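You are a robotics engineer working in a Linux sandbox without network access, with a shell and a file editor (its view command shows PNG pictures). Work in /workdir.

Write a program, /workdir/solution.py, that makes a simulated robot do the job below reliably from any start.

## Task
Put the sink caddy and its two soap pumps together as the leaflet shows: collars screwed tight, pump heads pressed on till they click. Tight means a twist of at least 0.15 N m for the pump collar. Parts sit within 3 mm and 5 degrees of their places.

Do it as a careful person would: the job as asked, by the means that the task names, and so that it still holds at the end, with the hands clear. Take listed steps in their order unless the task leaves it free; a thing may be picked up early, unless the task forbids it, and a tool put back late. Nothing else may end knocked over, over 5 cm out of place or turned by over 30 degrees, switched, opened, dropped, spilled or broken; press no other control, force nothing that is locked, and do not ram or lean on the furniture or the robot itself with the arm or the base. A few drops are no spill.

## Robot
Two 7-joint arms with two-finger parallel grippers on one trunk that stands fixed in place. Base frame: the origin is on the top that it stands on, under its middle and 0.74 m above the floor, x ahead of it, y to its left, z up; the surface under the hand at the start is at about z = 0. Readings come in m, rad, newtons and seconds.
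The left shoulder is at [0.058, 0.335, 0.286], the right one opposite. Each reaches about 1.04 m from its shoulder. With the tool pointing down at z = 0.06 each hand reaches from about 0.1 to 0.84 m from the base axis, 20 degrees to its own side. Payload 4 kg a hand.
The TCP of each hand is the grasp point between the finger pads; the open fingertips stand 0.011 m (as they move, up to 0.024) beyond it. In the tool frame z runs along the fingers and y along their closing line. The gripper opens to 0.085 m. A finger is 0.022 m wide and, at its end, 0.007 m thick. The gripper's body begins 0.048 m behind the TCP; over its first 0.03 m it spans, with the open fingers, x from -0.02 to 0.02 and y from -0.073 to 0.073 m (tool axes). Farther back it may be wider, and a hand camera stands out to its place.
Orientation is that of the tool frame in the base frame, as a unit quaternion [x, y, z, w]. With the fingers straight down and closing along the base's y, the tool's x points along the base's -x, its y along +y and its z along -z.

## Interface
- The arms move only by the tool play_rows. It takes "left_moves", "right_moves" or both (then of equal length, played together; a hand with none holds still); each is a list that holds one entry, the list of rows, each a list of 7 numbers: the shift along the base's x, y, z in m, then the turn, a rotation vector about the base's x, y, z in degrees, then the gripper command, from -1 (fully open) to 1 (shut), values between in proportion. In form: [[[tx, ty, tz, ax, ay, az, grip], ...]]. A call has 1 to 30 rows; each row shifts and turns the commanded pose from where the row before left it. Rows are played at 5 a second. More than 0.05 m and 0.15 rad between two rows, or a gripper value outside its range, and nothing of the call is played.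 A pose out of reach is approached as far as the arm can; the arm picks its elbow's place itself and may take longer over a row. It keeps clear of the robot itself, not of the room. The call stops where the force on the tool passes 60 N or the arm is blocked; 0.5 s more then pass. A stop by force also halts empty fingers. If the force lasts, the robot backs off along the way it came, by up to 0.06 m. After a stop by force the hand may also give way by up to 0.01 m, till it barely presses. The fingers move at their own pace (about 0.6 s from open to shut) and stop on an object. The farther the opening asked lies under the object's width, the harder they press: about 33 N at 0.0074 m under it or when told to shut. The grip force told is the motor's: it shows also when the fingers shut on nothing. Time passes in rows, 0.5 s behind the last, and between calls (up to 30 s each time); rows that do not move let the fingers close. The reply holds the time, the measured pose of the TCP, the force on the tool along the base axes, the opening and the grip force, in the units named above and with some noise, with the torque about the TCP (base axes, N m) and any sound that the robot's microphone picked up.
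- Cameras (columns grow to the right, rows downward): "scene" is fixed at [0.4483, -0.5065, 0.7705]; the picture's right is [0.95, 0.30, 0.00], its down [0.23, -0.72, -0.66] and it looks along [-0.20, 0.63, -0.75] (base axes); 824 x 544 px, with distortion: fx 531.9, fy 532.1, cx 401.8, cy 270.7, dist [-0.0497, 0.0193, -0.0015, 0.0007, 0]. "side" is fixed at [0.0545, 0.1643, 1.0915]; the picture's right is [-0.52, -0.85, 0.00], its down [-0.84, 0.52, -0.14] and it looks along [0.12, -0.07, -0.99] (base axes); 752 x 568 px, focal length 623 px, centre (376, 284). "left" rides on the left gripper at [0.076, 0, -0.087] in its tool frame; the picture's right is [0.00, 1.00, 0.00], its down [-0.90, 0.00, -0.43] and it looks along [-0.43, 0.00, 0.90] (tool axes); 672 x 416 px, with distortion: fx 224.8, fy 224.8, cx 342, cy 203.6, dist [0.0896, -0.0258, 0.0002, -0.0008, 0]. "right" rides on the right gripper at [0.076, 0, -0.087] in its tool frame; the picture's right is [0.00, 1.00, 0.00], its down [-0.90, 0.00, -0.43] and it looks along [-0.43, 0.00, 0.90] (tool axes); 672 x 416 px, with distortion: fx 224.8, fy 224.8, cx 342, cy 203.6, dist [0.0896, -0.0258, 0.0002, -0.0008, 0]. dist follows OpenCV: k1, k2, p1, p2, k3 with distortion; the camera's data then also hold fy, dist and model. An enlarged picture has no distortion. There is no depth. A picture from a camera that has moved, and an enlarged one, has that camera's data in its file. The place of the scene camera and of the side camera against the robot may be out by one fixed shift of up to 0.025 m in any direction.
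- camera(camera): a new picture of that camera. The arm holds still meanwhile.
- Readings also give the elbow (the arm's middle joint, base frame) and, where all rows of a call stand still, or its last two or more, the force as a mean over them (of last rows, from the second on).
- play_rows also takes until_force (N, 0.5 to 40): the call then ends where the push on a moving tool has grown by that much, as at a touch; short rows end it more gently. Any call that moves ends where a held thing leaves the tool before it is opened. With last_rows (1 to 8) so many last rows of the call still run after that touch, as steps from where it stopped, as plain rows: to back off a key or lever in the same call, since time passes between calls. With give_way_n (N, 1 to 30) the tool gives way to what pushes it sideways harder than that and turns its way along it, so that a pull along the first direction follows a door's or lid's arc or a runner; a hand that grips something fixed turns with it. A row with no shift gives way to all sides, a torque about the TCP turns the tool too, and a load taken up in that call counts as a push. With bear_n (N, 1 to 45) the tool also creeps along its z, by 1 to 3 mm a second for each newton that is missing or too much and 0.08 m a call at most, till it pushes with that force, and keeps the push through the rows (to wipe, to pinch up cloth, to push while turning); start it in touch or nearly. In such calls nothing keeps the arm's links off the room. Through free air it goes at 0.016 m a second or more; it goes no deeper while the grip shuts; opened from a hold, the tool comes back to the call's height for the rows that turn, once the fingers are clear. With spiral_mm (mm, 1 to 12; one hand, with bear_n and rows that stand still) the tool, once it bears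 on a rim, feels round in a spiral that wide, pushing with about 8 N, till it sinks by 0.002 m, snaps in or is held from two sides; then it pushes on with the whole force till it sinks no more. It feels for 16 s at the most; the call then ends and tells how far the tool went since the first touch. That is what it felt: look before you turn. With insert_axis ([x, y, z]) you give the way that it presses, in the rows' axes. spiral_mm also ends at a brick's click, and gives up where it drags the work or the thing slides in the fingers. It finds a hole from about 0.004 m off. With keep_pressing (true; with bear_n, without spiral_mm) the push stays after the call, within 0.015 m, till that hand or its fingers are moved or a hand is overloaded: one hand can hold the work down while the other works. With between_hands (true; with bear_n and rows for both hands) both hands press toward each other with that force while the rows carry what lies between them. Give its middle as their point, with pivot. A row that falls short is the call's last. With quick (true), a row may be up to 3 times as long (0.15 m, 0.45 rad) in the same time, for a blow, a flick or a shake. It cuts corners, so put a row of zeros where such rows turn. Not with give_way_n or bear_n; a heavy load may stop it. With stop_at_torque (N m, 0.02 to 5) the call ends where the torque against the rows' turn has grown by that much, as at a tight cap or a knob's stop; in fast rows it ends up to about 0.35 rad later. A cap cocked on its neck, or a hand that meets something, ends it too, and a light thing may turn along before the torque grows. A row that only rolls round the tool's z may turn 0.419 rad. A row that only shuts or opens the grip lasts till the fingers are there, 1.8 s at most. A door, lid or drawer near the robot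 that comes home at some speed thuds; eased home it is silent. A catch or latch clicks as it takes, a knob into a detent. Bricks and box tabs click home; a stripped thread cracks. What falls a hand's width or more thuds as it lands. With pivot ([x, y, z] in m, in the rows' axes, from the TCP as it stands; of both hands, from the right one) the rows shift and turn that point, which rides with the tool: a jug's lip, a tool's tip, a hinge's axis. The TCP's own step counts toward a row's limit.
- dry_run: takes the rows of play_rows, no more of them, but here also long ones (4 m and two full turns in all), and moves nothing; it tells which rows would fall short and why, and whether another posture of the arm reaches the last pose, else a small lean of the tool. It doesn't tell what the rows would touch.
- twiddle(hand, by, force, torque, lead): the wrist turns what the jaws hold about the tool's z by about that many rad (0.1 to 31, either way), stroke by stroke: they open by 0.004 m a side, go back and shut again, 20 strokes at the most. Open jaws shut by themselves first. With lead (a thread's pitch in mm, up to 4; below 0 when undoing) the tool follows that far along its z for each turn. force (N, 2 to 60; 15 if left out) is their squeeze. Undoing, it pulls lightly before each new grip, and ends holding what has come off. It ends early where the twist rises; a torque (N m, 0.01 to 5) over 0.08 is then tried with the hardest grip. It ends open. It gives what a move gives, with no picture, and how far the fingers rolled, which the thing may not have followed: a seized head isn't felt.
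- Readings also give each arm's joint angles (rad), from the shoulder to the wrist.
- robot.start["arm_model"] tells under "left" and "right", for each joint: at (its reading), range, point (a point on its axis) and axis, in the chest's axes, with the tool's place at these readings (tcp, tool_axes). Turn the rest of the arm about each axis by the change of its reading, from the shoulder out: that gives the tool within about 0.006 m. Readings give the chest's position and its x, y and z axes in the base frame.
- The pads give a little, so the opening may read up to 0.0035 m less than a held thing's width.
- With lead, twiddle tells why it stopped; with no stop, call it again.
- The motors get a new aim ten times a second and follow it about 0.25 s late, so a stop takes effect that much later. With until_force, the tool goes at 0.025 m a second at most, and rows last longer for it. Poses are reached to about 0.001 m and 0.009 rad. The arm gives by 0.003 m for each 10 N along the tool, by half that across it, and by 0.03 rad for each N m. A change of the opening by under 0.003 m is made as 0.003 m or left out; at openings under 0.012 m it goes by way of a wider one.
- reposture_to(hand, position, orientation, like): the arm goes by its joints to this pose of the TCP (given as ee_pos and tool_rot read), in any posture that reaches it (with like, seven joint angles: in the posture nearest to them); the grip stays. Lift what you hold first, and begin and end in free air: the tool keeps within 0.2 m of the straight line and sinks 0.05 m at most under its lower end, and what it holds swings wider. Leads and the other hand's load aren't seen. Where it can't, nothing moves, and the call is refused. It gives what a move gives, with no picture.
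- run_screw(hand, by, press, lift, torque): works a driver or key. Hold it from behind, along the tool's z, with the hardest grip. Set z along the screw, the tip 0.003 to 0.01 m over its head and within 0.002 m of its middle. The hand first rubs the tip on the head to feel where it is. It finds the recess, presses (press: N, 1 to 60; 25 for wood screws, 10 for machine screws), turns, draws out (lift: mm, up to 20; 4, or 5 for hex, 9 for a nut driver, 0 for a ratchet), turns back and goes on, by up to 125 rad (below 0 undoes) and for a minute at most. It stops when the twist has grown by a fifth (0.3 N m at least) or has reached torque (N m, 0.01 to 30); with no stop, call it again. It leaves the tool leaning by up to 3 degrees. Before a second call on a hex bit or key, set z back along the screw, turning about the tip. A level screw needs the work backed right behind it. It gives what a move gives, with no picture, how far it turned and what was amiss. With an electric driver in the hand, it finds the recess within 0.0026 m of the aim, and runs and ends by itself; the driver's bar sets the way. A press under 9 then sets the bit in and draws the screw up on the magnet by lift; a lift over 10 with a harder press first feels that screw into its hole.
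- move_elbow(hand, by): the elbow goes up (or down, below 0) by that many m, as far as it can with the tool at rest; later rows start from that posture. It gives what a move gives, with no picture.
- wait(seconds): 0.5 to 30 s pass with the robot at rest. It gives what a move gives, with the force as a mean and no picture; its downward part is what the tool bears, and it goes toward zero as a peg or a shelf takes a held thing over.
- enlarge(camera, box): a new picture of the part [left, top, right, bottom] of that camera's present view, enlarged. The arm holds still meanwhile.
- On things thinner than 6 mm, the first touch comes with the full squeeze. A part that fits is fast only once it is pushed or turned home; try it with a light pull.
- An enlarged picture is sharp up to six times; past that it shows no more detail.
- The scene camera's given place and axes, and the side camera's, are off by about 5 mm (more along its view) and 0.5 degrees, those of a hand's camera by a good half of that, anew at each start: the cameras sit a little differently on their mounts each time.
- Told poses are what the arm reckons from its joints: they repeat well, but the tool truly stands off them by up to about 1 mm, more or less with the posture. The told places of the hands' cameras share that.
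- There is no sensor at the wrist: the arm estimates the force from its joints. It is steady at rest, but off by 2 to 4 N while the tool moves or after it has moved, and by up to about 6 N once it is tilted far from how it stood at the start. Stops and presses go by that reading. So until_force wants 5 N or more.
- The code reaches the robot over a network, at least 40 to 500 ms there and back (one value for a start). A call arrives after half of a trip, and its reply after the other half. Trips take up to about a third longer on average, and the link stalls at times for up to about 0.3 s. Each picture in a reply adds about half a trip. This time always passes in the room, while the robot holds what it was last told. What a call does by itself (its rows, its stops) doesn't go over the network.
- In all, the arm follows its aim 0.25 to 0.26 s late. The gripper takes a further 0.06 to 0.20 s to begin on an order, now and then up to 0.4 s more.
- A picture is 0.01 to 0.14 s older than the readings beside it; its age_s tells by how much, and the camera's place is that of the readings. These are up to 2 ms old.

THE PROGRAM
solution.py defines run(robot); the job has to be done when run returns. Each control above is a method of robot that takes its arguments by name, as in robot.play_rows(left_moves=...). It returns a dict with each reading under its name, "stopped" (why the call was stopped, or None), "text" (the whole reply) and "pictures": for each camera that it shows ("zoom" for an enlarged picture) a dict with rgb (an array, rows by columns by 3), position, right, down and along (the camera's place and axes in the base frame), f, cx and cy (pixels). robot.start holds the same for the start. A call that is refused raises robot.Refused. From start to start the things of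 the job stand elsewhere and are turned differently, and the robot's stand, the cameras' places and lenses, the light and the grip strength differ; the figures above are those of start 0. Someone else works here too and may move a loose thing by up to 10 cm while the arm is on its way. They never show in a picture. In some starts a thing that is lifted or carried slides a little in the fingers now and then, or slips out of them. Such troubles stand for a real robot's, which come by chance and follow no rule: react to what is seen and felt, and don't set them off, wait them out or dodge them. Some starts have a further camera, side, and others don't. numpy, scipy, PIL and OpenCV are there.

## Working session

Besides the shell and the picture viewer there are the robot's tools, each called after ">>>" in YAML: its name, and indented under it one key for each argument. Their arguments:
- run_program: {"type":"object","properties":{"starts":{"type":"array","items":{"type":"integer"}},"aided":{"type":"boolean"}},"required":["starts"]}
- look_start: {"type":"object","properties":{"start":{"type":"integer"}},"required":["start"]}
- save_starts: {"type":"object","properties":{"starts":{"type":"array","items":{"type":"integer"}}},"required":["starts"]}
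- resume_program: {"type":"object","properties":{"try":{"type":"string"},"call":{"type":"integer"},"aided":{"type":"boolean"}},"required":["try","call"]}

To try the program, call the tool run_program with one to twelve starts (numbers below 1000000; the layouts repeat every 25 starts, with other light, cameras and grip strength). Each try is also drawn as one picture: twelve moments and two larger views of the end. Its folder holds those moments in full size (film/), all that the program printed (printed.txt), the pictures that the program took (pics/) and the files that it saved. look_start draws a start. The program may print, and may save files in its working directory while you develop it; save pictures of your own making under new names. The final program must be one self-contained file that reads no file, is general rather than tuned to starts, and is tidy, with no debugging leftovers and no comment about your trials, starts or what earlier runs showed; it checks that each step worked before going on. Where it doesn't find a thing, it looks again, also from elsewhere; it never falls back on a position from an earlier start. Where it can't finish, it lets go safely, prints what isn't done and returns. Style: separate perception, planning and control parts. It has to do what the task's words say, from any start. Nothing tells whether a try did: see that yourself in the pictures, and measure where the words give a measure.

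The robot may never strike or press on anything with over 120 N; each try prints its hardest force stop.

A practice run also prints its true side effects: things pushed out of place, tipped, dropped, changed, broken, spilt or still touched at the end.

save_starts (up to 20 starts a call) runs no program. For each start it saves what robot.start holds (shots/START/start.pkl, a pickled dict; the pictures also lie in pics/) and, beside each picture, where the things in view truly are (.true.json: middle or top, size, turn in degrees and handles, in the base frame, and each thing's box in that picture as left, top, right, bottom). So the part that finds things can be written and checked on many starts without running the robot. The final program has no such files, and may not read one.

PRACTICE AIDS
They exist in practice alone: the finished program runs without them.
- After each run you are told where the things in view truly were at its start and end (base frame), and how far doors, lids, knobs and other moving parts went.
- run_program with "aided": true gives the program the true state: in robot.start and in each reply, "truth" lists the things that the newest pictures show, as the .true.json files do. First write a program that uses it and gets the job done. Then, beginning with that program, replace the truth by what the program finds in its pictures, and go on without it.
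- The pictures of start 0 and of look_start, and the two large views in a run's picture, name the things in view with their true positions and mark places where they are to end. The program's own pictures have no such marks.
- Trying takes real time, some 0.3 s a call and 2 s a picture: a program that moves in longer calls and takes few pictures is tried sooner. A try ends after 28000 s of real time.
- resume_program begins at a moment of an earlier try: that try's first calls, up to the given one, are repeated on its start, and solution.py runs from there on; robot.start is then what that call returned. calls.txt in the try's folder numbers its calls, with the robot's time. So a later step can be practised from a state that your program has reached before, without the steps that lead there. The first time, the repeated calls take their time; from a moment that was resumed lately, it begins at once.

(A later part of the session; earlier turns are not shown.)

```bash
cd /workdir; cat src/40_pictures.py
```

```text
# ======================================================================================
# Perception: pictures and the map of the room
# ======================================================================================

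class Picture:
    """A picture with its camera, and a mask of the pixels that the robot itself hides."""

    def __init__(self, data):
        self.rgb = data["rgb"]
        self.size = np.array(self.rgb.shape[1::-1])
        axes = Rotation.from_matrix(np.array([data["right"], data["down"], data["along"]]).T).as_matrix()
        self.camera = Pose(data["position"], axes)
        self.focal = np.array([data["f"], data.get("fy", data["f"])])
        self.centre = np.array([data["cx"], data["cy"]]) - 0.5
        self.distortion = np.array(data.get("dist", [0.0] * 5))
        self.hidden = np.zeros(self.rgb.shape[:2], bool)

    def project(self, points, camera=None):
        """Pixel of each point; far outside the picture for points that the lens cannot see."""
        camera = camera or self.camera
        local = (points - camera.p) @ camera.R
        depth = np.maximum(local[..., 2], 1e-3)
        x, y = local[..., 0] / depth, local[..., 1] / depth
        if not self.distortion.any():
            return np.where((local[..., 2] > 1e-3)[..., None], np.stack([x, y], -1) * self.focal + self.centre, -1e4)
        r2 = np.minimum(x * x + y * y, 4.0)
        k1, k2, p1, p2, k3 = self.distortion
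        radial = 1 + r2 * (k1 + r2 * (k2 + r2 * k3))
        bent = np.stack([x * radial + 2 * p1 * x * y + p2 * (r2 + 2 * x * x),
                         y * radial + 2 * p2 * x * y + p1 * (r2 + 2 * y * y)], -1)
        return np.where((r2 < 3.2)[..., None], bent * self.focal + self.centre, -1e4)

    def on_plane(self, pixels, height=0.0):
        """Where the rays through these pixels meet a level plane."""
        lens = np.array([[self.focal[0], 0, self.centre[0]], [0, self.focal[1], self.centre[1]], [0, 0, 1]])
        flat = cv2.undistortPoints(np.array(pixels, float).reshape(-1, 1, 2), lens, self.distortion)[:, 0]
        rays = np.c_[flat, np.ones(len(flat))] @ self.camera.R.T
        return self.camera.p + rays * ((height - self.camera.p[2]) / np.minimum(rays[:, 2], -0.02))[:, None]

    def pixels_per_metre(self, points):
        return self.focal[0] / np.maximum((points - self.camera.p) @ self.camera.R[:, 2], 0.02)

    def inside(self, pixels, border=1):
        return np.all((pixels >= border) & (pixels <= self.size - 1 - border), -1)

    def lookup(self, image, pixels):
        """The image's value at each pixel, and zero outside it."""
        x, y = np.moveaxis(np.clip(np.rint(pixels), 0, self.size - 1).astype(int), -1, 0)
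        inside = self.inside(pixels, 0)
        return np.where(inside if image.ndim == 2 else inside[..., None], image[y, x], image.dtype.type(0))

    def covered_by(self, solids):
        """The pixels that these convex solids, each given by its corners, cover."""
        mask = np.zeros(self.hidden.shape, np.uint8)
        for corners in solids:
            pixels = self.project(corners)
            pixels = pixels[pixels[:, 0] > -9e3]
            if len(pixels) > 2:
                cv2.fillConvexPoly(mask, cv2.convexHull(np.rint(pixels).astype(np.int32)), 1)
        return mask.astype(bool)

    def silhouette(self, shape, pose, colours=None):
        """The pixels that a shape covers, or its pieces of some colours."""
        return self.covered_by([pose.apply(hull) for hull, colour in zip(shape.hulls, shape.colours)
                                if colour in (colours or shape.colours)])

    def smooth(self):
        return cv2.GaussianBlur(self.rgb.astype(np.float32), (0, 0), 0.8)

    def blank(self):
        """The same view without its colours, which take up much memory."""
        view = copy.copy(self)
        view.rgb = view.smooth = None
        return view

    def colours(self, blur=0.8):
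        """Log brightness, red against blue, and green against both."""
        red, green, blue = np.moveaxis(np.log(cv2.GaussianBlur(self.rgb.astype(np.float32), (0, 0), blur) + 4), -1, 0)
        return np.dstack([(red + green + blue) / 3, red - blue, green - (red + blue) / 2])


def disc(radius):
    return cv2.getStructuringElement(cv2.MORPH_ELLIPSE, (2 * radius + 1,) * 2)


def grown(mask, radius):
    """The mask widened by so many pixels, or narrowed for a radius under 0."""
    return (cv2.dilate if radius > 0 else cv2.erode)(mask.astype(np.uint8), disc(abs(radius))).astype(bool)


def large_patches(mask, least):
    _, labels, stats, _ = cv2.connectedComponentsWithStats(mask.astype(np.uint8), connectivity=4)
    return mask & (stats[:, cv2.CC_STAT_AREA] >= least)[labels]


def ramp(value, low, high):
    """Goes from 0 at `low` to 1 at `high`."""
    return np.clip((value - low) / (high - low), 0, 1)


class Scan:
    """A wide picture sorted into the table's warm colour, the smooth and bare part of that, and the parts' colours.

    `usual` is the table's tone for this camera; where it is not given, the table has to fill much of the picture.
    """

    def __init__(self, picture, usual=None):
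        self.picture = picture
        colours = picture.colours()
        brightness, warmth, greenness = np.moveaxis(colours, -1, 0)
        slopes = [cv2.Sobel(picture.colours(1.0), -1, k, 1 - k, scale=1 / 8) for k in (0, 1)]
        smooth = np.linalg.norm(np.dstack(slopes), axis=-1) * np.exp(np.minimum(brightness - 4.4, 0)) < 0.035
        tone, untinted = warmth + 0.2 * (brightness - 4.7), np.abs(greenness - 0.07) < 0.09
        counts, bins = np.histogram(tone[smooth & untinted & ~picture.hidden], np.arange(0.44, 1.0, 0.02))
        counts = ndimage.gaussian_filter1d(counts.astype(float), 1.5)
        peaks = (counts == ndimage.maximum_filter1d(counts, 7)) & (counts >= 0.3 * counts.max())
        self.usual = usual or bins[:-1][peaks][-1] + 0.01
        glaring = (picture.smooth[..., 0] > 244) & (warmth > 0.12) & (tone < self.usual + 0.22)
        wooden = ((np.abs(tone - self.usual - 0.03) < 0.19) & untinted | glaring) & ~picture.hidden
        self.table = large_patches(grown(grown(wooden, -1), 1), 500)
        self.bare = self.table & grown(grown(large_patches(self.table & smooth, 300), 2), -2)
        lighter, warmer, _ = np.moveaxis(colours - self.table_around(colours), -1, 0)
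        neutral = ramp(np.abs(warmth - 0.05), 0.35, 0.15) * ramp(np.abs(greenness), 0.12, 0.06)
        self.shades = {
            "amber": ramp(warmer, 0.12, 0.35),
            "green": ramp(greenness, 0.15, 0.25) * ramp(warmth, 0.7, 0.4),
            "grey": neutral,
            "white": neutral * ramp(lighter, -0.5, -0.2),
            "black": ramp(lighter, -0.15, -0.5) * ramp(warmer, 0.15, -0.05) * ramp(np.abs(greenness), 0.16, 0.1),
            "steel": (ramp(warmer, -0.04, -0.16) * ramp(warmth, -0.4, -0.2) * ramp(greenness, 0.16, 0.1)
                      * ramp(lighter, -1, -0.6)),
            "mirror": np.maximum(neutral, 0.6 * ~self.bare * ramp(np.abs(warmer), 0.6, 0.4)),
            "wood": grown(grown(~smooth, 5), -4) * ramp(np.abs(warmer), 0.45, 0.3) * ramp(lighter, -1.1, -0.7)}

    def table_around(self, colours):
        """The colour of the bare table nearest to each pixel."""
        weighted = cv2.resize(np.dstack([colours, np.ones(self.bare.shape)]) * self.bare[..., None], None,
                              fx=0.25, fy=0.25, interpolation=cv2.INTER_AREA)
        spread = sum(cv2.GaussianBlur(weighted, (0, 0), reach) / reach ** 3 for reach in (2, 6, 18))
        return cv2.resize(spread[..., :3] / (spread[..., 3:] + 1e-12), self.picture.size)

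    def share(self, shade, points):
        """The mean of a map over the last axis of these points, leaving out those that cannot be seen."""
        pixels = self.picture.project(points)
        seen = self.picture.lookup(~self.picture.hidden, pixels)
        return np.sum(self.picture.lookup(shade, pixels) * seen, -1) / np.maximum(seen.sum(-1), 0.6 * seen.shape[-1])


class Room:
    """The table's extent, the wall behind it and a height map of the things that are no parts."""

    CELL = 0.01
    ORIGIN = np.array([-0.7, -1.25, 0.0])
    LEVELS = np.arange(0.01, 0.28, 0.02)

    def __init__(self):
        self.ground = self.ORIGIN + np.moveaxis(np.mgrid[:170, :250, :1], 0, -1)[:, :, 0] * self.CELL
        self.votes = np.zeros((2, *self.ground.shape[:2]))
        self.views, self.excused = [], []
        self.table = self.bare = self.hull = np.zeros(self.ground.shape[:2], bool)
        self.wall = (heading(0), 0.7)
        self.heights = self.field = None

    def add(self, scan, exact=True):
        """Takes in which pixels of a wide picture show the bare table."""
        picture, bare = scan.picture, scan.table
        if exact:
            self.views.append((picture.blank(), bare))
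        pixels = picture.project(self.ground)
        self.votes += [picture.lookup(bare, pixels), picture.lookup(~bare & ~picture.hidden, pixels)]
        self.outline_table()

    def outline_table(self):
        """The table is the straight strip that best fits the largest patch of its colour, with the wall behind it."""
        seen = grown(grown(self.votes[0] > 0.5 * self.votes[1], -2), 2)
        labels, count = ndimage.label(grown(seen, 3))
        if not count:
            return
        seen &= labels == 1 + np.argmax(np.bincount(labels.ravel())[1:])
        near = grown(seen, 8) & (self.votes.sum(0) > 0)
        strips = []
        for angle in np.radians(np.arange(-80, 80, 0.5)):
            rows = np.rint(self.ground[near] @ heading(angle) / self.CELL).astype(int)
            sums = np.r_[0, np.cumsum(np.bincount(rows - rows.min(), np.where(seen[near], 1, -0.4)))]
            last = np.argmax(sums - np.minimum.accumulate(sums))
            first = np.argmin(sums[:last + 1])
            strips.append((sums[last] - sums[first], angle, (first + rows.min() - 1) * self.CELL))
        _, angle, rear = max(strips)
        across, along = self.ground @ heading(angle), self.ground @ heading(angle + math.pi / 2)
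        self.bare = seen & (across > rear)
        self.wall = (heading(angle), across[self.bare].max())
        between_ends = (along >= along[self.bare].min()) & (along <= along[self.bare].max())
        self.table = (across > rear) & (across <= self.wall[1]) & between_ends
        outline = cv2.convexHull(np.argwhere(self.bare)[:, ::-1].astype(np.int32))
        self.hull = cv2.fillConvexPoly(np.zeros(seen.shape, np.uint8), outline, 1).astype(bool)

    def at(self, cells, points):
        """The value of a map under each point."""
        index = np.rint((points[..., :2] - self.ORIGIN[:2]) / self.CELL).astype(int)
        index = np.clip(index, 0, np.array(cells.shape[:2]) - 1)
        return cells[index[..., 0], index[..., 1]]

    def off_table(self, points):
        """How far each point is from standing over the table."""
        return self.at(ndimage.distance_transform_edt(~self.hull, self.CELL), points)

    def carve(self, parts):
        """Whatever hides the table in every view, and has never been taken for a part, is an obstacle."""
        self.excused += [padded(part.pose.apply(solid.corners()), 0.004)
                         for part in parts for solid in part.shape.solids]
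        inland = grown(self.hull, -3) | self.table & (self.ground @ self.wall[0] > self.wall[1] - 0.3)
        columns, surely_bare = self.ground[inland], self.hull & (self.votes[0] > self.votes[1])
        standing = np.ones(len(columns), bool)
        heights = np.zeros(len(columns))
        masks = [(picture, bare, ~grown(bare | picture.hidden | picture.covered_by(self.excused), 3))
                 for picture, bare in self.views]
        for level in self.LEVELS:
            points = columns[standing] + UP * level
            clear, foreign = np.zeros((2, len(points)), bool)
            for picture, bare, strange in masks:
                pixels, eye = picture.project(points), picture.camera.p
                behind = eye + (points - eye) * eye[2] / max(eye[2] - level, 0.001)
                clear |= picture.lookup(bare, pixels) & self.at(surely_bare, behind)
                foreign |= picture.lookup(strange, pixels)
            standing[standing] = ~clear & (foreign | (level > 0.04))
            heights[standing] = level + 0.01
        self.heights = np.zeros(self.table.shape)
        self.heights[inland] = heights
        shaded = np.min([part.distance(self.ground + UP * 0.01) for part in parts], 0) < 0.03
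        self.heights[shaded & (ndimage.maximum_filter(self.heights, 9) < 0.13)] = 0
        solid = self.heights[..., None] > np.arange(0.005, 0.4, self.CELL)
        self.field = ndimage.distance_transform_edt(~solid, self.CELL).astype(np.float32) - self.CELL / 2

    def distance(self, points):
        """Distance to the wall or a mapped obstacle; until the map is made, anything low may be one."""
        to_wall = self.wall[1] - points @ self.wall[0]
        if self.field is None:
            return np.minimum(to_wall, points[..., 2] - self.LEVELS[-1])
        index = np.moveaxis((points - self.ORIGIN) / self.CELL - [0, 0, 0.5], -1, 0)
        return np.minimum(to_wall, ndimage.map_coordinates(self.field, index, order=1, mode="nearest"))
```

```bash
cd /workdir; cat src/50_eyes.py
```

```text
# ======================================================================================
# Perception: taking pictures and telling what they show
# ======================================================================================

class Eyes:
    """Takes pictures with the hand cameras and marks where the robot itself is in the way."""

    def __init__(self, robot, arms, world):
        self.robot, self.arms, self.world = robot, arms, world
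        pictures = robot.start["pictures"]
        self.lenses = {arm: Picture(pictures[arm.side]) for arm in arms}
        self.told_mounts = {arm: arm.pose.inverse() @ self.lenses[arm].camera for arm in arms}
        self.mounts = dict(self.told_mounts)
        self.tones = {arm: Scan(self.develop(pictures[arm.side], arm)).usual for arm in arms}
        self.calibrated = set()
        for name in sorted(set(pictures) - {arm.side for arm in arms}):
            world.room.add(Scan(self.develop(pictures[name])), exact=False)

    def calibrate(self, arm):
        """Finds how the camera really sits on the hand, from the pads of the open fingers."""
        pictures = [self.close(arm, arm.pose.apply(PAD_EDGES * [1, side, 1]), 0.012, masked=False) for side in (-1, 1)]
        belief = Belief(arm.pose, arm.pose @ Pose(self.mounts[arm].p), [0.003] * 3, [0.35] * 3)
        match = best_match(BRUSH, belief, pictures, tolerance=0.0007, outline=PadOutline)
        if match.support > 0.65:
            self.mounts[arm] = match.pose.inverse() @ arm.pose @ self.mounts[arm]
            self.calibrated.add(arm)

    def robot_solids(self, viewer=None):
        """Corner points of convex solids that together cover the robot and what it holds."""
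        balls = [(np.add(MAST[0], s * np.subtract(MAST[1], MAST[0])), MAST[2] + 0.01) for s in np.linspace(0, 1, 30)]
        solids = [solid.corners() for solid in TRUNK.solids]
        for arm in self.arms:
            shoulder, own = arm.kinematics.shoulder, arm is viewer
            balls += [(shoulder * [1, 1, s], LINK_RADIUS + 0.008) for s in np.linspace(0.1, 1, 8)] + [(shoulder, 0.08)]
            centres, radii, _ = Planner.body(arm, arm.joints[None], arm.opening, tool=arm.pose)
            balls += [(c, r + (0.001 if own else 0.008)) for c, r in zip(centres[0], radii)
                      if not own or r > 0.05 or (r < 0.021 and (c - arm.pose.p) @ arm.pose.R[:, 0] < 0.02)]
            if arm.held:
                solids += [padded(arm.carried.apply(hull), 0.002) for hull in arm.held.shape.hulls]
        return solids + [padded(centre, radius) for centre, radius in balls]

    def develop(self, data, arm=None, masked=True):
        """Makes a picture of a camera's data. A hand camera's axes tell the hand's turn finer than the arm does."""
        picture = Picture(data)
        if arm:
            arm.pose = Pose(arm.pose.p, picture.camera.R @ self.told_mounts[arm].R.T)
            picture.camera = arm.pose @ self.mounts[arm]
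        if masked:
            picture.hidden = grown(picture.covered_by(self.robot_solids(arm)), 2)
        return picture

    def scan(self, arm):
        """A wide picture, sorted by colour, which also goes into the map of the room."""
        scan = Scan(self.develop(self.robot.camera(camera=arm.side)["pictures"][arm.side], arm), self.tones[arm])
        self.world.room.add(scan)
        return scan

    def where(self, arm, points, tool=None):
        """Pixels of points in the wide picture that the hand's camera would take from this tool pose."""
        return self.lenses[arm].project(points, (tool or arm.pose) @ self.mounts[arm])

    def close(self, arm, points, margin=0.01, masked=True):
        """An enlarged picture that takes in these points with a margin in metres, or None if out of view."""
        arm.steady()
        lens = self.lenses[arm]
        pixels = self.where(arm, padded(points, margin))
        pixels = pixels[pixels[:, 0] > -9e3]
        if not len(pixels) or not lens.inside(pixels.mean(0), 4):
            return None
        low, high = np.maximum(pixels.min(0), 0), np.minimum(pixels.max(0), lens.size)
        half = lens.size / 2 * np.clip(((high - low) / lens.size).max(), 1 / 7, 1)
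        middle = np.clip((low + high) / 2, half, lens.size - half)
        box = np.rint(np.r_[middle - half, middle + half]).astype(int).tolist()
        return self.develop(self.robot.enlarge(camera=arm.side, box=box)["pictures"]["zoom"], arm, masked)


class Inspector:
    """Tells from pictures what lies where, and keeps the world up to date."""

    SURE = 0.5
    SEEN = 0.3
    LEAN = {BARREL: 1.0, PLUNGER: 2.0, COLLAR: 1.0, HEAD: 1.0, BRUSH: 1.0}

    def __init__(self, eyes, world):
        self.eyes, self.world = eyes, world
        self.rejected, self.phantoms = [], []

    def begin_anew(self):
        """Gives all sightings a new chance, but those that were once believed and then given up."""
        self.rejected = list(self.phantoms)

    def give_up(self, part):
        """Stops believing that a part is where it was taken to be. What it sits in is doubted first."""
        sighting = Sighting(part.shape, part.pose)
        if part.carrier and not any(sighting.is_like(phantom) for phantom in self.phantoms):
            self.world.lose(part.carriers[-1])
        else:
            self.world.detach(part)
        self.phantoms.append(sighting)

    def neighbours(self, point, besides=()):
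        """The parts that may hide something at this point."""
        return [part for part in self.world.placed
                if part not in besides and np.linalg.norm(part.middle - point) < part.shape.extent + 0.12]

    def spots_in(self, picture, spacing):
        """Points of the table that a picture shows steeply enough."""
        steps = np.arange(-0.55, 0.55, spacing)
        spots = np.stack(np.meshgrid(steps, steps, [0]), -1).reshape(-1, 3) + picture.camera.p * [1, 1, 0]
        spots = spots[(unit(picture.camera.p - spots)[:, 2] > 0.6) & picture.inside(picture.project(spots))]
        return spots[self.world.room.at(grown(self.world.room.table, -2), spots)]

    def worth_a_look(self, sighting):
        refusals = sum(sighting.is_like(earlier) for earlier in self.rejected)
        return refusals < 2 and self.world.robot_distance(sighting.middle) > 0

    def verdict(self, match, scan, picture, others, sure=SURE, tinted=0.15):
        """The pose that a fit gives, if a wide and a close picture leave no doubt that it shows the part."""
        shape, pose = match.shape, match.pose
        if (match.support < sure or tinted_share(scan, match) < tinted or is_double(picture, shape, pose, others)
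                or shape is SPRING and not shows_coils(picture, pose)):
            return None
        return pose @ Pose(2 * shape.middle, FINGERS_DOWN) if is_upended(picture, shape, pose) else pose

    def bear_out(self, arm, scan, sighting, in_view, rests=(), **leeway):
        """The exact pose of a sighted part if so much of it is in view and a closer look shows that it is one."""
        shape, others = sighting.shape, self.neighbours(sighting.middle)
        if not self.worth_a_look(sighting):
            return None
        if Outline(shape, sighting.pose, scan.picture, others).share_in_view < in_view:
            return None
        picture = self.eyes.close(arm, sighting.pose.apply(shape.corners), 0.03 if shape is HEAD else 0.02)
        if not picture:
            return None
        tolerance = max(0.0012, shape.extent / 40)
        match = best_match(shape, Belief.resting(shape, sighting.pose, **leeway), [picture], others, tolerance)
        for pose in rivals(shape, match.pose, rests) if match.support > 0.4 else ():
            rival = best_match(shape, Belief.resting(shape, pose, 0.005), [picture], others, 0.0016, tries=1)
            match = max(match, rival, key=credit)
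        pose = self.verdict(match, scan, picture, others)
        if pose and match.lines.share_in_view > 0.9 * in_view:
            return pose
        self.rejected.append(sighting)
        return None

    def look_into(self, arm, scan, part, seat, carrier):
        """Looks whether a lost part has dropped into a seat."""
        pose = self.bear_out(arm, scan, Sighting(part.shape, seat), 0.12, slack=0.002, lean=1.5, height=0.003)
        if pose:
            self.world.settle(part, pose, carrier)

    def identify(self, arm, scan, parts, fallen):
        """Gives like parts the poses that a wide picture suggests and a closer look bears out."""
        shape = self.world.with_riders(parts[0])
        rests = shape.rests if fallen else shape.rests[:1]
        spots = self.spots_in(scan.picture, 0.004 if shape.extent < 0.06 else 0.007)
        enough = len(self.rejected) + len(rests) + 2
        found = [sighting for rest in rests for sighting in sightings(scan, shape, rest, spots)]
        for sighting in sorted(found, key=lambda sighting: -sighting.score):
            taken = any(part.distance(sighting.middle) < 0.004 for part in self.world.placed)
            if parts and len(self.rejected) < enough and not taken:
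                pose = self.bear_out(arm, scan, sighting, 0.6, rests, slack=max(0.005, shape.extent / 14))
                if pose:
                    self.world.settle(parts.pop(), pose)

    def look_for(self, arm, scan, parts, fallen):
        """Looks in a wide picture for these parts, standing or also `fallen` over."""
        for shape in dict.fromkeys(part.shape for part in parts):
            self.identify(arm, scan, [part for part in parts if part.shape is shape], fallen)

    def look_for_leaning(self, arm, scan, part):
        """Looks for a lost part that has come to rest against or on top of something."""
        shape, others = part.shape, self.world.placed
        patches = stray_patches(scan, shape, others)
        for spot in stray_spots(scan.picture, patches, part)[:3]:
            picture = self.eyes.close(arm, spot, 1.3 * shape.extent + 0.035)
            if not picture:
                continue
            match = leaning_match(picture, masked_but_for(picture, scan.picture, patches), shape, spot, others)
            pose = match and self.verdict(match, scan, picture, others, sure=0.56, tinted=0.5)
            if pose and self.worth_a_look(Sighting(shape, pose)):
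                return self.world.settle(part, pose, leaning=True)

    def measure(self, part, pictures, slack=0.003, height=0.001, least=SEEN):
        """Fits a part near where it is believed to be. Tells whether the last picture shows it there,
        and gives None if that picture cannot tell."""
        others = self.neighbours(part.middle, [part])
        if not pictures[-1] or Outline(part.shape, part.pose, pictures[-1], others).crisp.sum() < 15:
            return None
        if part.leaning:
            belief, tolerance = Belief.loose(part.shape, part.pose, 0.003), 0.002
        else:
            lean = self.LEAN.get(part.shape, 0.2) if part.carrier else 0.2
            belief, tolerance = Belief.resting(part.shape, part.pose, slack, lean, height), 0.001
        match = best_match(part.shape, belief, [picture for picture in pictures if picture], others, tolerance)
        if match.supports.get(pictures[-1], 0) < least + 0.15 and any(pictures[:-1]):
            alone = best_match(part.shape, belief, pictures[-1:], others, tolerance)
            match = alone if alone.support > match.supports.get(pictures[-1], 0) + 0.12 else match
        if match.supports.get(pictures[-1], 0) < least or is_upended(pictures[-1], part.shape, match.pose):
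            return False
        self.world.move(part, match.pose)
        return True

    def measure_held(self, arm):
        """Finds how the held part sits between the fingers, where it may have slid or swung."""
        picture = self.eyes.close(arm, arm.pose.apply(arm.load), 0.012, masked=False)
        shape, pose = arm.held.shape, arm.carried
        tip, y = fingertip(arm.span), arm.span / 2 - 0.0005
        pads = [Block((-0.011, y, tip - 0.04), (0.011, y + 0.02, tip)).hull() * [1, side, 1] for side in (-1, 1)]
        picture.hidden = picture.covered_by([arm.pose.apply(pad) for pad in pads])
        grip, sideways = arm.pose @ Pose(pad_centre(arm.span)), 0.0005 + 0.004 * abs(arm.pose.R[2, 0])
        swing = 3.0 if shape is HEAD else 0.5
        firm = best_match(shape, Belief(pose, grip, [0.0004, 0.0002, 0.0006], [0.2, 0.4, 0.5]), [picture], tries=1)
        slid = best_match(shape, Belief(pose, grip, [sideways, 0.0002, 0.0045], [0.2, 2.0, swing]), [picture])
        match = slid if slid.support > firm.support + 0.05 else firm
        for angle in np.radians(np.r_[-100:-10:10, 20:110:10]) if match.support < 0.65 else ():
            swung = grip @ Pose(R=turn([0, 1, 0], angle)) @ grip.inverse() @ pose
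            belief = Belief(swung, grip, [0.003, 0.0002, 0.004], [0.2, 4, swing])
            rival = best_match(shape, belief, [picture], tolerance=0.0015, tries=1)
            match = rival if rival.support > max(match.support, 0.75) else match
        if match.support > self.SEEN:
            arm.in_hand = arm.pose.inverse() @ match.pose
```

```bash
cd /workdir; cat src/73_handling.py
```

```text
# ======================================================================================
# Control: taking, fitting and leaving parts
# ======================================================================================

class Blocked(Trouble):
    """The held part would not go into its seat."""


class Handling:
    """The robot's skills, each guided by sight and checked by touch."""

    PECKS = (0.0, 0.0, 0.0015, -0.0015, 0.003, -0.003)
    TIGHT = 0.25
    THREAD_LEAD = 3

    def __init__(self, world, planner, eyes, inspector):
        self.world, self.planner, self.eyes, self.inspector = world, planner, eyes, inspector
        self.parked, self.dock = set(), None

    # ---- getting about ----

    def travel(self, arm, goal):
        self.parked.discard(arm)
        route = self.planner.route(arm, goal)
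        try:
            if route is None:
                raise OutOfReach(f"the {arm.side} arm has no free way there")
            arm.follow(route, goal)
        except OutOfReach:
            self.planner.refuse(arm, goal)
            raise

    def park(self, arm):
        for pose in () if arm in self.parked else self.planner.parking(arm):
            with contextlib.suppress(OutOfReach):
                self.travel(arm, pose)
                self.parked.add(arm)
                return

    def enter(self, dock):
        """Brings the hand over a dock, with the other arm out of its way."""
        self.park(self.planner.other(dock.arm))
        self.planner.working = dock.arm
        self.travel(dock.arm, dock.hover)
        self.dock = dock

    def rise_to(self, height):
        """Draws the hand out along its dock's way, slowly while it is close to the seat."""
        dock, arm = self.dock, self.dock.arm
        straight = dock.above(min(height, dock.depth)).p[2] - arm.pose.p[2]
        if straight > 0.001:
            arm.move(arm.pose.raised(straight), step=0.012)
        if height > dock.depth:
            arm.move(dock.above(height))

    def withdraw(self):
        """Brings the hand back to free air from the dock that it is at."""
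        if self.dock:
            if not self.dock.arm.held and self.dock.arm.squeeze == 1:
                self.dock.arm.set_opening(self.dock.width + RELEASE_PLAY)
            self.rise_to(self.dock.rise)
            self.dock = None

    # ---- aiming ----

    def clear_view(self, part):
        """The height over the dock from which the camera sees the part's top past the fingertips."""
        tips = self.dock.tool.apply(pad_centre(self.dock.width))[2] - 0.008
        return min(part.corners[:, 2].max() - tips + 0.012 + 0.85 * self.dock.width, self.dock.rise)

    def sight(self, part, earlier=(), **leeway):
        """Measures a part from a close picture and any earlier ones, and gives them all."""
        arm = self.dock.arm
        pictures = [*earlier, self.eyes.close(arm, part.exposed)]
        if self.inspector.measure(part, pictures, 0.0015 if any(earlier) else 0.003, **leeway) is False:
            self.planner.refuse(arm, self.dock.hover)
            self.inspector.give_up(part)
            raise Trouble(f"the {part.shape.name} is not where it was")
        return pictures

    def reach_for(self, part, dock, opening):
        """Lowers the open hand around a part."""
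        arm = dock.arm
        arm.set_opening(opening)
        self.enter(dock)
        pictures = self.sight(part)
        dock.follow(part)
        arm.move(dock.above(self.clear_view(part)))
        self.sight(part, pictures, least=0.42)
        dock.follow(part)
        over = max(part.corners[:, 2].max() - dock.tool.apply(pad_centre(dock.width))[2] + 0.016, 0.01)
        arm.settle(dock.above(over))
        if arm.feel(dock.above(min(over, dock.depth)), dock.tool, force=8, step=0.005):
            self.planner.refuse(arm, dock.tool)
            raise Trouble(f"the fingers met something beside the {part.shape.name}")

    def grip(self, part):
        dock, arm = self.dock, self.dock.arm
        arm.set_opening(0)
        if abs(arm.opening - dock.width) > 0.004:
            self.planner.refuse(arm, dock.tool)
            raise Trouble(f"the fingers did not close on the {part.shape.name}")
        arm.held, arm.in_hand = part, dock.in_hand.shifted((dock.tool.p - arm.pose.p) @ arm.pose.R * [1, 0, 1])
        arm.span, arm.sounds = dock.width, ""
        part.known, part.carrier = False, None

    def release(self, pose, carrier=None):
        part = self.dock.arm.let_go()
        self.world.settle(part, pose, carrier)
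        self.dock.arm.set_opening(self.dock.width + RELEASE_PLAY)
        return part

    # ---- taking and leaving ----

    def take(self, part, dock):
        self.reach_for(part, dock, dock.width + FINGER_PLAY)
        self.grip(part)
        self.withdraw()

    def push(self, part, dock, way):
        """Pushes a part along the table with shut fingers. It may roll, so it has to be looked for afterwards."""
        self.reach_for(part, dock, PUSHING_OPENING)
        dock.arm.feel(dock.tool.shifted(way), force=8, step=0.005)
        part.pose, dock.tool = part.pose.shifted(dock.arm.pose.p - dock.tool.p), dock.arm.pose
        self.world.lose(part)
        self.withdraw()

    def bring(self, arm, berth):
        """Carries the held part over a berth; tells whether the arm can leave it there."""
        docks = self.planner.puts(arm, arm.in_hand, arm.span, berth)
        if docks:
            self.enter(docks[0])
        return bool(docks)

    def check_hold(self, pose):
        """Aims the held part at a pose, as it sits in the fingers now. A spring's coils would mislead the fit."""
        arm = self.dock.arm
        if arm.held.shape is not SPRING:
            self.inspector.measure_held(arm)
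        if arm.in_hand.R[:, 2] @ self.dock.in_hand.R[:, 2] < math.cos(0.14):
            raise Trouble(f"the {arm.held.shape.name} has swung in the fingers")
        self.dock.reseat(pose, arm.in_hand)

    def set_down(self, arm, berths):
        """Leaves the held part on the table, at the first of the berths that the arm can reach."""
        berth = next((berth for berth in berths if self.bring(arm, berth)), None)
        if not berth:
            raise Trouble(f"there is no room to put the {arm.held.shape.name} down")
        self.check_hold(berth.pose)
        arm.move(self.dock.above(0.02), step=0.02)
        arm.feel(self.dock.above(-0.003 if berth.shape is SPRING else -0.008))
        self.release(berth.pose)
        self.withdraw()

    def aim_at(self, step):
        """Measures the step's guide from beside the held part and from right over it."""
        dock, arm, guide = self.dock, self.dock.arm, step.guide.part
        aside = dock.hover.shifted(-0.035 * heading(bearing_of(dock.tool.R @ [0.076, 0, -0.1])))
        self.rise_to(dock.rise)
        if guide.shape is not CADDY and np.isfinite(self.planner.strain(arm, [aside], arm.opening, arm.load)[0]):
            arm.move(aside)
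        pictures = {part: self.sight(part) for part in dict.fromkeys([step.carrier, guide])}
        dock.reseat(step.seat, arm.in_hand)
        arm.move(dock.above(step.depth + 0.045))
        for part, earlier in pictures.items():
            self.sight(part, earlier)
        self.check_hold(step.seat)

    def fit(self, arm, step):
        """Puts the held part into its seat, trying a little to either side where it catches."""
        if not self.bring(arm, step.berth):
            raise Blocked(f"the {step.name} cannot be fitted as it is held")
        way_in = {SPRING: self.drop_in, COLLAR: self.slip_over, HEAD: self.press_on}.get(step.shape, self.slide_in)
        for peck in self.PECKS:
            self.aim_at(step)
            self.dock.reseat(step.seat.shifted(peck * np.cross(UP, arm.pose.R[:, 1])), arm.in_hand)
            if way_in(step):
                pose = upright(arm.carried.p, self.dock.pose.yaw)
                step.part = self.release(step.home if step.shape in (SPRING, HEAD, CUP) else pose, step.carrier)
                return
        self.planner.refuse(arm, self.dock.tool)
        raise Blocked(f"the {step.name} does not go in")

    def lower(self, start, end, **touch):
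        """Feels down between two heights over the seat, and gives the height at which the part has stopped."""
        dock, arm = self.dock, self.dock.arm
        if start:
            arm.settle(dock.above(start))
        arm.feel(arm.pose.raised(dock.above(end).p[2] - arm.pose.p[2]), **touch)
        return arm.carried.p[2] - dock.pose.p[2]

    def slide_in(self, step):
        """For a part that goes in until it stands, or until the hand has no room to follow it."""
        end = 0.0 if step.sinks else -0.01
        left = self.lower(step.depth + 0.006, end, step=0.003)
        if left < -0.009 and step.shape is PLUNGER:
            for spring in self.world.family(step.carrier)[1:]:
                self.world.detach(spring)
            raise Blocked(f"there is no spring under the {step.name}")
        if left > 0.005 and step.guide.shape is CADDY:
            self.dock.arm.wiggle_in()
            left = self.lower(None, end, step=0.003)
        return left < 0.005

    def drop_in(self, step):
        """For the spring, which is let go once it is well inside the barrel; any touch means that it is not."""
        dock, arm = self.dock, self.dock.arm
        arm.settle(dock.above(step.depth + 0.014))
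        return not arm.feel(dock.tool, force=5, step=0.002)

    def slip_over(self, step):
        """For the collar: over the plunger's rod first, and then onto the bottle's neck. The thread may take
        hold there, so it is not lifted again."""
        dock, arm = self.dock, self.dock.arm
        if self.lower(step.depth + 0.006, 0.018, step=0.003) > 0.021:
            return False
        dock.reseat(Pose([*step.carrier.top[:2], dock.pose.p[2]], dock.pose.R), arm.in_hand)
        self.lower(0.012, -0.006, step=0.002)
        return True

    def press_on(self, step):
        """For the head, which goes onto the rod and is pressed till it clicks."""
        if self.lower(step.depth + 0.006, 0.0, step=0.002) > 0.0105:
            return False
        self.press_home()
        return True

    def press_home(self):
        arm = self.dock.arm
        for force in (12, 18, 26):
            if "snap" not in arm.sounds:
                arm.feel(arm.pose.raised(-0.016), force=force, step=0.001)

    # ---- finishing ----

    def confirm(self, step):
        """Looks, while drawing back, whether a part sits in its seat. A spring is out of sight there."""
        part, seen = step.part, None
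        for height in () if part.shape is SPRING else (self.clear_view(part), self.dock.rise):
            self.rise_to(height)
            seen = self.inspector.measure(part, [self.eyes.close(self.dock.arm, part.exposed)], 0.002, height=0.003)
            if seen:
                break
        self.withdraw()
        if seen is False:
            self.world.detach(part)
        if seen is False or not step.holds(part):
            step.part = None
            raise Trouble(f"the {step.name} is not in its seat")

    def straighten(self, step):
        """Takes hold of a head where it sits, turns its spout to the front and presses it home."""
        head = step.part
        dock, _ = self.planner.best_pick(head, step.berth)
        if not dock:
            raise Trouble(f"no hand can get at the {step.name}")
        self.reach_for(head, dock, HEAD.width + FINGER_PLAY)
        self.grip(head)
        arm = dock.arm
        dock.reseat(Pose(dock.pose.p, turn(UP, step.home.yaw - dock.pose.yaw) @ dock.pose.R), arm.in_hand)
        arm.settle(dock.tool)
        if dock.pose.p[2] > step.home.p[2] + 0.002:
            self.press_home()
        self.release(step.home, step.carrier)

    def screw(self, step):
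        """Turns a collar, stroke by stroke, until it is tight."""
        collar = step.part
        dock, stroke = min((self.planner.stroke(arm, collar) for arm in self.planner.arms),
                           key=lambda choice: choice[0].cost + 0.3 * (choice[0].arm is not self.planner.working))
        if not np.isfinite(dock.cost):
            raise Trouble(f"no hand can turn the {step.name}")
        arm = dock.arm
        self.reach_for(collar, dock, SCREWING_OPENING)
        start = Pose([*dock.tool.p[:2], step.carrier.top[2] + fingertip(COLLAR.width)], dock.tool.R)
        turned = 0.0
        while turned < 10 * math.pi:
            rolled, stopped = arm.twist(stroke, self.TIGHT, self.THREAD_LEAD)
            turned += rolled
            if stopped:
                break
            arm.roll(-rolled)
            arm.settle(start)
        self.dock.tool = arm.pose
        if not stopped or "torque" not in stopped:
            raise Trouble(f"the {step.name} does not get tight: {stopped}")
        self.world.move(collar, collar.pose.raised(step.home.p[2] - collar.pose.p[2]))
```

```bash
cd /workdir; cat src/75_job.py
```

```text
# ======================================================================================
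# The job
# ======================================================================================

STANDING, LYING, LEANING = range(3)


class Stuck(Trouble):
    """All means of finding or taking a part have been tried once."""


class Job:
    """Works through the leaflet, checks each step, and sets right what goes wrong on the way."""

    PATIENCE = 15

    def __init__(self, robot):
        self.robot = robot
        self.arms = [Arm(robot, side) for side in ("left", "right")]
        self.world = World([arm.kinematics.shoulder for arm in self.arms], Room(), kit())
        self.planner = Planner(self.world, self.arms)
        self.eyes = Eyes(robot, self.arms, self.world)
        self.inspector = Inspector(self.eyes, self.world)
        self.hands = Handling(self.world, self.planner, self.eyes, self.inspector)
        self.survey = Survey(self.world, self.planner, self.eyes)
        self.caddy, = self.world.of_shape(CADDY)
        self.steps, self.site = leaflet(self.caddy), None

    @property
    def holder(self):
        return next((arm for arm in self.arms if arm.held), None)

    @property
    def lost(self):
        """The parts whose place is unknown and does not follow from that of a carrier."""
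        held = [arm.held for arm in self.arms]
        return [part for part in self.world.parts if not part.known and not part.carrier and part not in held]

    @property
    def caddy_is_on_site(self):
        site, pose = self.site, self.caddy.pose
        return site and math.dist(site.p, pose.p) < 0.01 and site.R[:, 0] @ pose.R[:, 0] > 0.99

    # ---- looking ----

    def look(self, arm, manner):
        """Looks, from where a hand is, for the lost parts that stand or have fallen in this or a simpler manner."""
        if not arm.held and (arm.squeeze == -1 or np.isfinite(self.planner.strain(arm, [arm.pose], WIDEST_OPENING)[0])):
            arm.set_opening(WIDEST_OPENING)
            if arm not in self.eyes.calibrated:
                self.eyes.calibrate(arm)
        scan = self.eyes.scan(arm)
        self.survey.note(scan.picture)
        for part in self.lost:
            for seat, carrier in self.seats_near(part):
                if not part.known:
                    self.inspector.look_into(arm, scan, part, seat, carrier)
        self.inspector.look_for(arm, scan, self.lost, fallen=manner >= LYING)
        for part in self.lost if manner >= LEANING else ():
            if part.shape not in (CADDY, STAND):
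                self.inspector.look_for_leaning(arm, scan, part)

    def seats_near(self, part):
        """The empty seats, each with its carrier, that are near to where a lost part last was."""
        stand, = self.world.of_shape(STAND)
        seats = [(stand.pose @ seat, stand) for shape, seat in STAND_SEATS if shape is part.shape]
        seats += [(step.seat if step.shape is COLLAR else step.home, step.carrier) for step in self.steps
                  if step.shape is part.shape is not SPRING and all(lower.part for lower in step.below)]
        taken = [other.pose.p for other in self.world.of_shape(part.shape) if other.known]
        return [(seat, carrier) for seat, carrier in seats
                if carrier.known and math.dist(seat.p[:2], part.pose.p[:2]) < 0.06 and self.world.room.field is not None
                and all(math.dist(seat.p[:2], p[:2]) > 0.01 for p in taken)]

    def look_from_elsewhere(self, interest, wanted, manner, least):
        """Takes the best new view that an arm can get to; tells whether there was one."""
        for arm, pose in itertools.islice(self.survey.best_views(interest, wanted, least), 6):
            with contextlib.suppress(OutOfReach):
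                self.hands.travel(arm, pose)
                self.look(arm, manner)
                return True
        return False

    def explore(self):
        """Finds the parts and maps what else stands around them."""
        for arm in self.arms:
            self.look(arm, STANDING)
        for wanted, manner in ((2, STANDING), (4, LYING)):
            self.inspector.begin_anew()
            while self.lost and self.look_from_elsewhere(1.0, wanted, manner, least=10 / wanted):
                pass
        if not self.world.placed:
            raise Trouble("none of the parts is to be seen")
        around_parts = ramp(self.survey.distance_from(self.world.placed), 0.28, 0.14)
        while self.look_from_elsewhere(around_parts, 2, STANDING, least=12):
            pass
        self.world.room.carve(self.world.placed)

    def sweep(self, manner, *rounds):
        """Looks for lost parts in rounds, each a reach, the looks wanted at each spot and a number of views."""
        self.survey.begin_anew()
        for reach, wanted, views in rounds:
            self.inspector.begin_anew()
            for _ in range(views):
                interest = self.lost and np.exp(-(self.survey.distance_from(self.lost) / reach) ** 2)
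                if not self.lost or not self.look_from_elsewhere(interest, wanted, manner, least=0.5):
                    break

    def search(self):
        """Looks for lost parts, first around where they last were and then all over the table."""
        self.inspector.begin_anew()
        self.look(self.planner.working or self.arms[0], LYING)
        self.sweep(LYING, (0.12, 3, 4), (0.35, 2, 5), (2.0, 2, 8))
        self.sweep(LEANING, (0.1, 6, 5), (0.3, 3, 4))
        self.world.room.carve(self.world.placed)
        self.presume_springs_seated()
        if self.lost:
            self.inspector.phantoms.clear()
            raise Stuck("not found: " + ", ".join(part.shape.name for part in self.lost))

    def presume_springs_seated(self):
        """A spring that was lost right over its barrel and is nowhere to be seen has dropped in. The plunger tells."""
        for step in self.steps:
            if step.shape is SPRING and step.guide.part and not step.part:
                for part in self.lost:
                    if part.shape is SPRING and math.dist(step.seat.p[:2], part.pose.p[:2]) < 0.02:
                        self.world.settle(part, step.home, step.carrier)

    # ---- the steps ----

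    def place_caddy(self):
        """Chooses the caddy's front, moves it if the arms cannot work well where it stands, and makes room."""
        self.put_aside()
        for arm in self.arms:
            self.planner.parking(arm)
        site = Site(self.planner)
        cost, pose = site.as_it_stands()
        for _ in range(3 * (cost > site.GOOD + 2)):
            pick, berth = site.elsewhere(cost - 1)
            if pick:
                self.hands.take(self.caddy, pick)
                self.hands.set_down(pick.arm, [berth])
                cost, pose = site.as_it_stands()
            if pick or np.isfinite(cost) or not self.clear_around(self.caddy, anyway=True):
                break
        self.world.move(self.caddy, pose)
        for move in site.clearances():
            self.shift(*move)
        self.site = pose

    def shift(self, part, pick, stop):
        """Takes a part and puts it down elsewhere on the table."""
        self.hands.take(part, pick)
        self.hands.set_down(pick.arm, itertools.chain([stop], self.planner.resting_places(part, stop.pose.p)))

    def clear_around(self, part, anyway=False):
        """Moves a neighbour out of the hands' way to a part; tells whether there was one to move."""
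        move = self.planner.clearing(part, anyway)
        if move:
            self.shift(*move)
        return bool(move)

    def push_clear(self, part):
        """Pushes a part on the table to where the hands have room; tells whether there was a way to."""
        shove = None if part.carrier else self.planner.shove(part)
        if shove:
            self.hands.push(part, *shove)
            self.search()
        return bool(shove)

    def make_room(self, part):
        return self.clear_around(part) or self.push_clear(part) or self.clear_around(part, anyway=True)

    def spares(self, step):
        """The parts that may serve for a step; one that is stuck in the step's seat has to be the one."""
        fitted = [other.part for other in self.steps]
        parts = [part for part in self.world.of_shape(step.shape) if part not in fitted]
        return [part for part in parts if part.carrier is step.carrier] or parts

    def fetch(self, step):
        """Takes a part for the step into a hand that can fit it, by way of the table if need be."""
        parts = self.spares(step)
        for _ in range(8):
            choices = [(part, *self.planner.best_pick(part, step.berth)) for part in parts]
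            part, pick, _ = min(choices, key=lambda choice: choice[2])
            if pick:
                return self.hands.take(part, pick)
            detours = ((part, *self.planner.detour(part, step.berth, self.planner.picks(part))) for part in parts)
            move = next((move for move in detours if move[1]), None)
            if move:
                self.shift(*move)
            elif not any(map(self.make_room, parts)):
                break
        self.inspector.give_up(parts[0])
        raise Stuck(f"no hand can get at the {step.name}")

    def put_aside(self):
        arm = self.holder
        if arm:
            self.hands.set_down(arm, self.planner.resting_places(arm.held, arm.pose.p))

    def perform(self, step):
        """Fits a step's part, unless it has dropped into its seat, and finishes it."""
        if self.holder and self.holder.held.shape is not step.shape:
            self.put_aside()
        step.part = step.part or next((part for part in self.spares(step) if part.carrier and step.holds(part)), None)
        if not step.part:
            if not self.holder:
                self.fetch(step)
            try:
                self.hands.fit(self.holder, step)
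            except Blocked:
                self.hands.withdraw()
                self.put_aside()
                raise
            self.hands.confirm(step)
        if step.shape is COLLAR:
            self.hands.screw(step)
            self.hands.confirm(step)
        if step.shape is HEAD and not step.is_home:
            self.hands.straighten(step)
            self.hands.confirm(step)
        if not step.is_home:
            raise Trouble(f"the {step.name} is not right home")
        step.done = True

    def next_step(self):
        """Does the first step that is not done, which may be one whose part has left its seat again."""
        for step in self.steps:
            if step.part and not step.part.carrier:
                step.part, step.done = None, False
        if len(self.world.family(self.caddy)) == 1 and not self.caddy_is_on_site:
            self.place_caddy()
        self.perform(next(step for step in self.steps if not step.done))

    def persist(self, action):
        """Repeats an action until it has worked, looking first for whatever has gone astray."""
        patience = self.PATIENCE
        while patience > 0:
            try:
                self.hands.withdraw()
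                if self.lost:
                    self.search()
                return action()
            except (Trouble, self.robot.Refused) as trouble:
                print(f"Setback: {trouble}.")
                patience -= 5 if isinstance(trouble, Stuck) else 1
                if isinstance(trouble, Slipped):
                    self.arms[0].rest(2)
        raise Trouble("too many setbacks")

    def carry_out(self):
        self.explore()
        for _ in range(2 * len(self.steps)):
            if not all(step.done for step in self.steps):
                self.persist(self.next_step)

    def stand_clear(self):
        """Puts down whatever is still held and takes both hands away."""
        for action in (self.hands.withdraw, self.put_aside, self.hands.withdraw,
                       *(functools.partial(self.hands.park, arm) for arm in self.arms)):
            with contextlib.suppress(Trouble, self.robot.Refused):
                action()


def run(robot):
    job = Job(robot)
    try:
        job.carry_out()
    except Exception as trouble:
        print(f"Cannot go on: {trouble}.")
    job.stand_clear()
    undone = [step.name for step in job.steps if not step.done]
    print("Not done: " + ", ".join(undone) if undone else "All steps are done.")
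```

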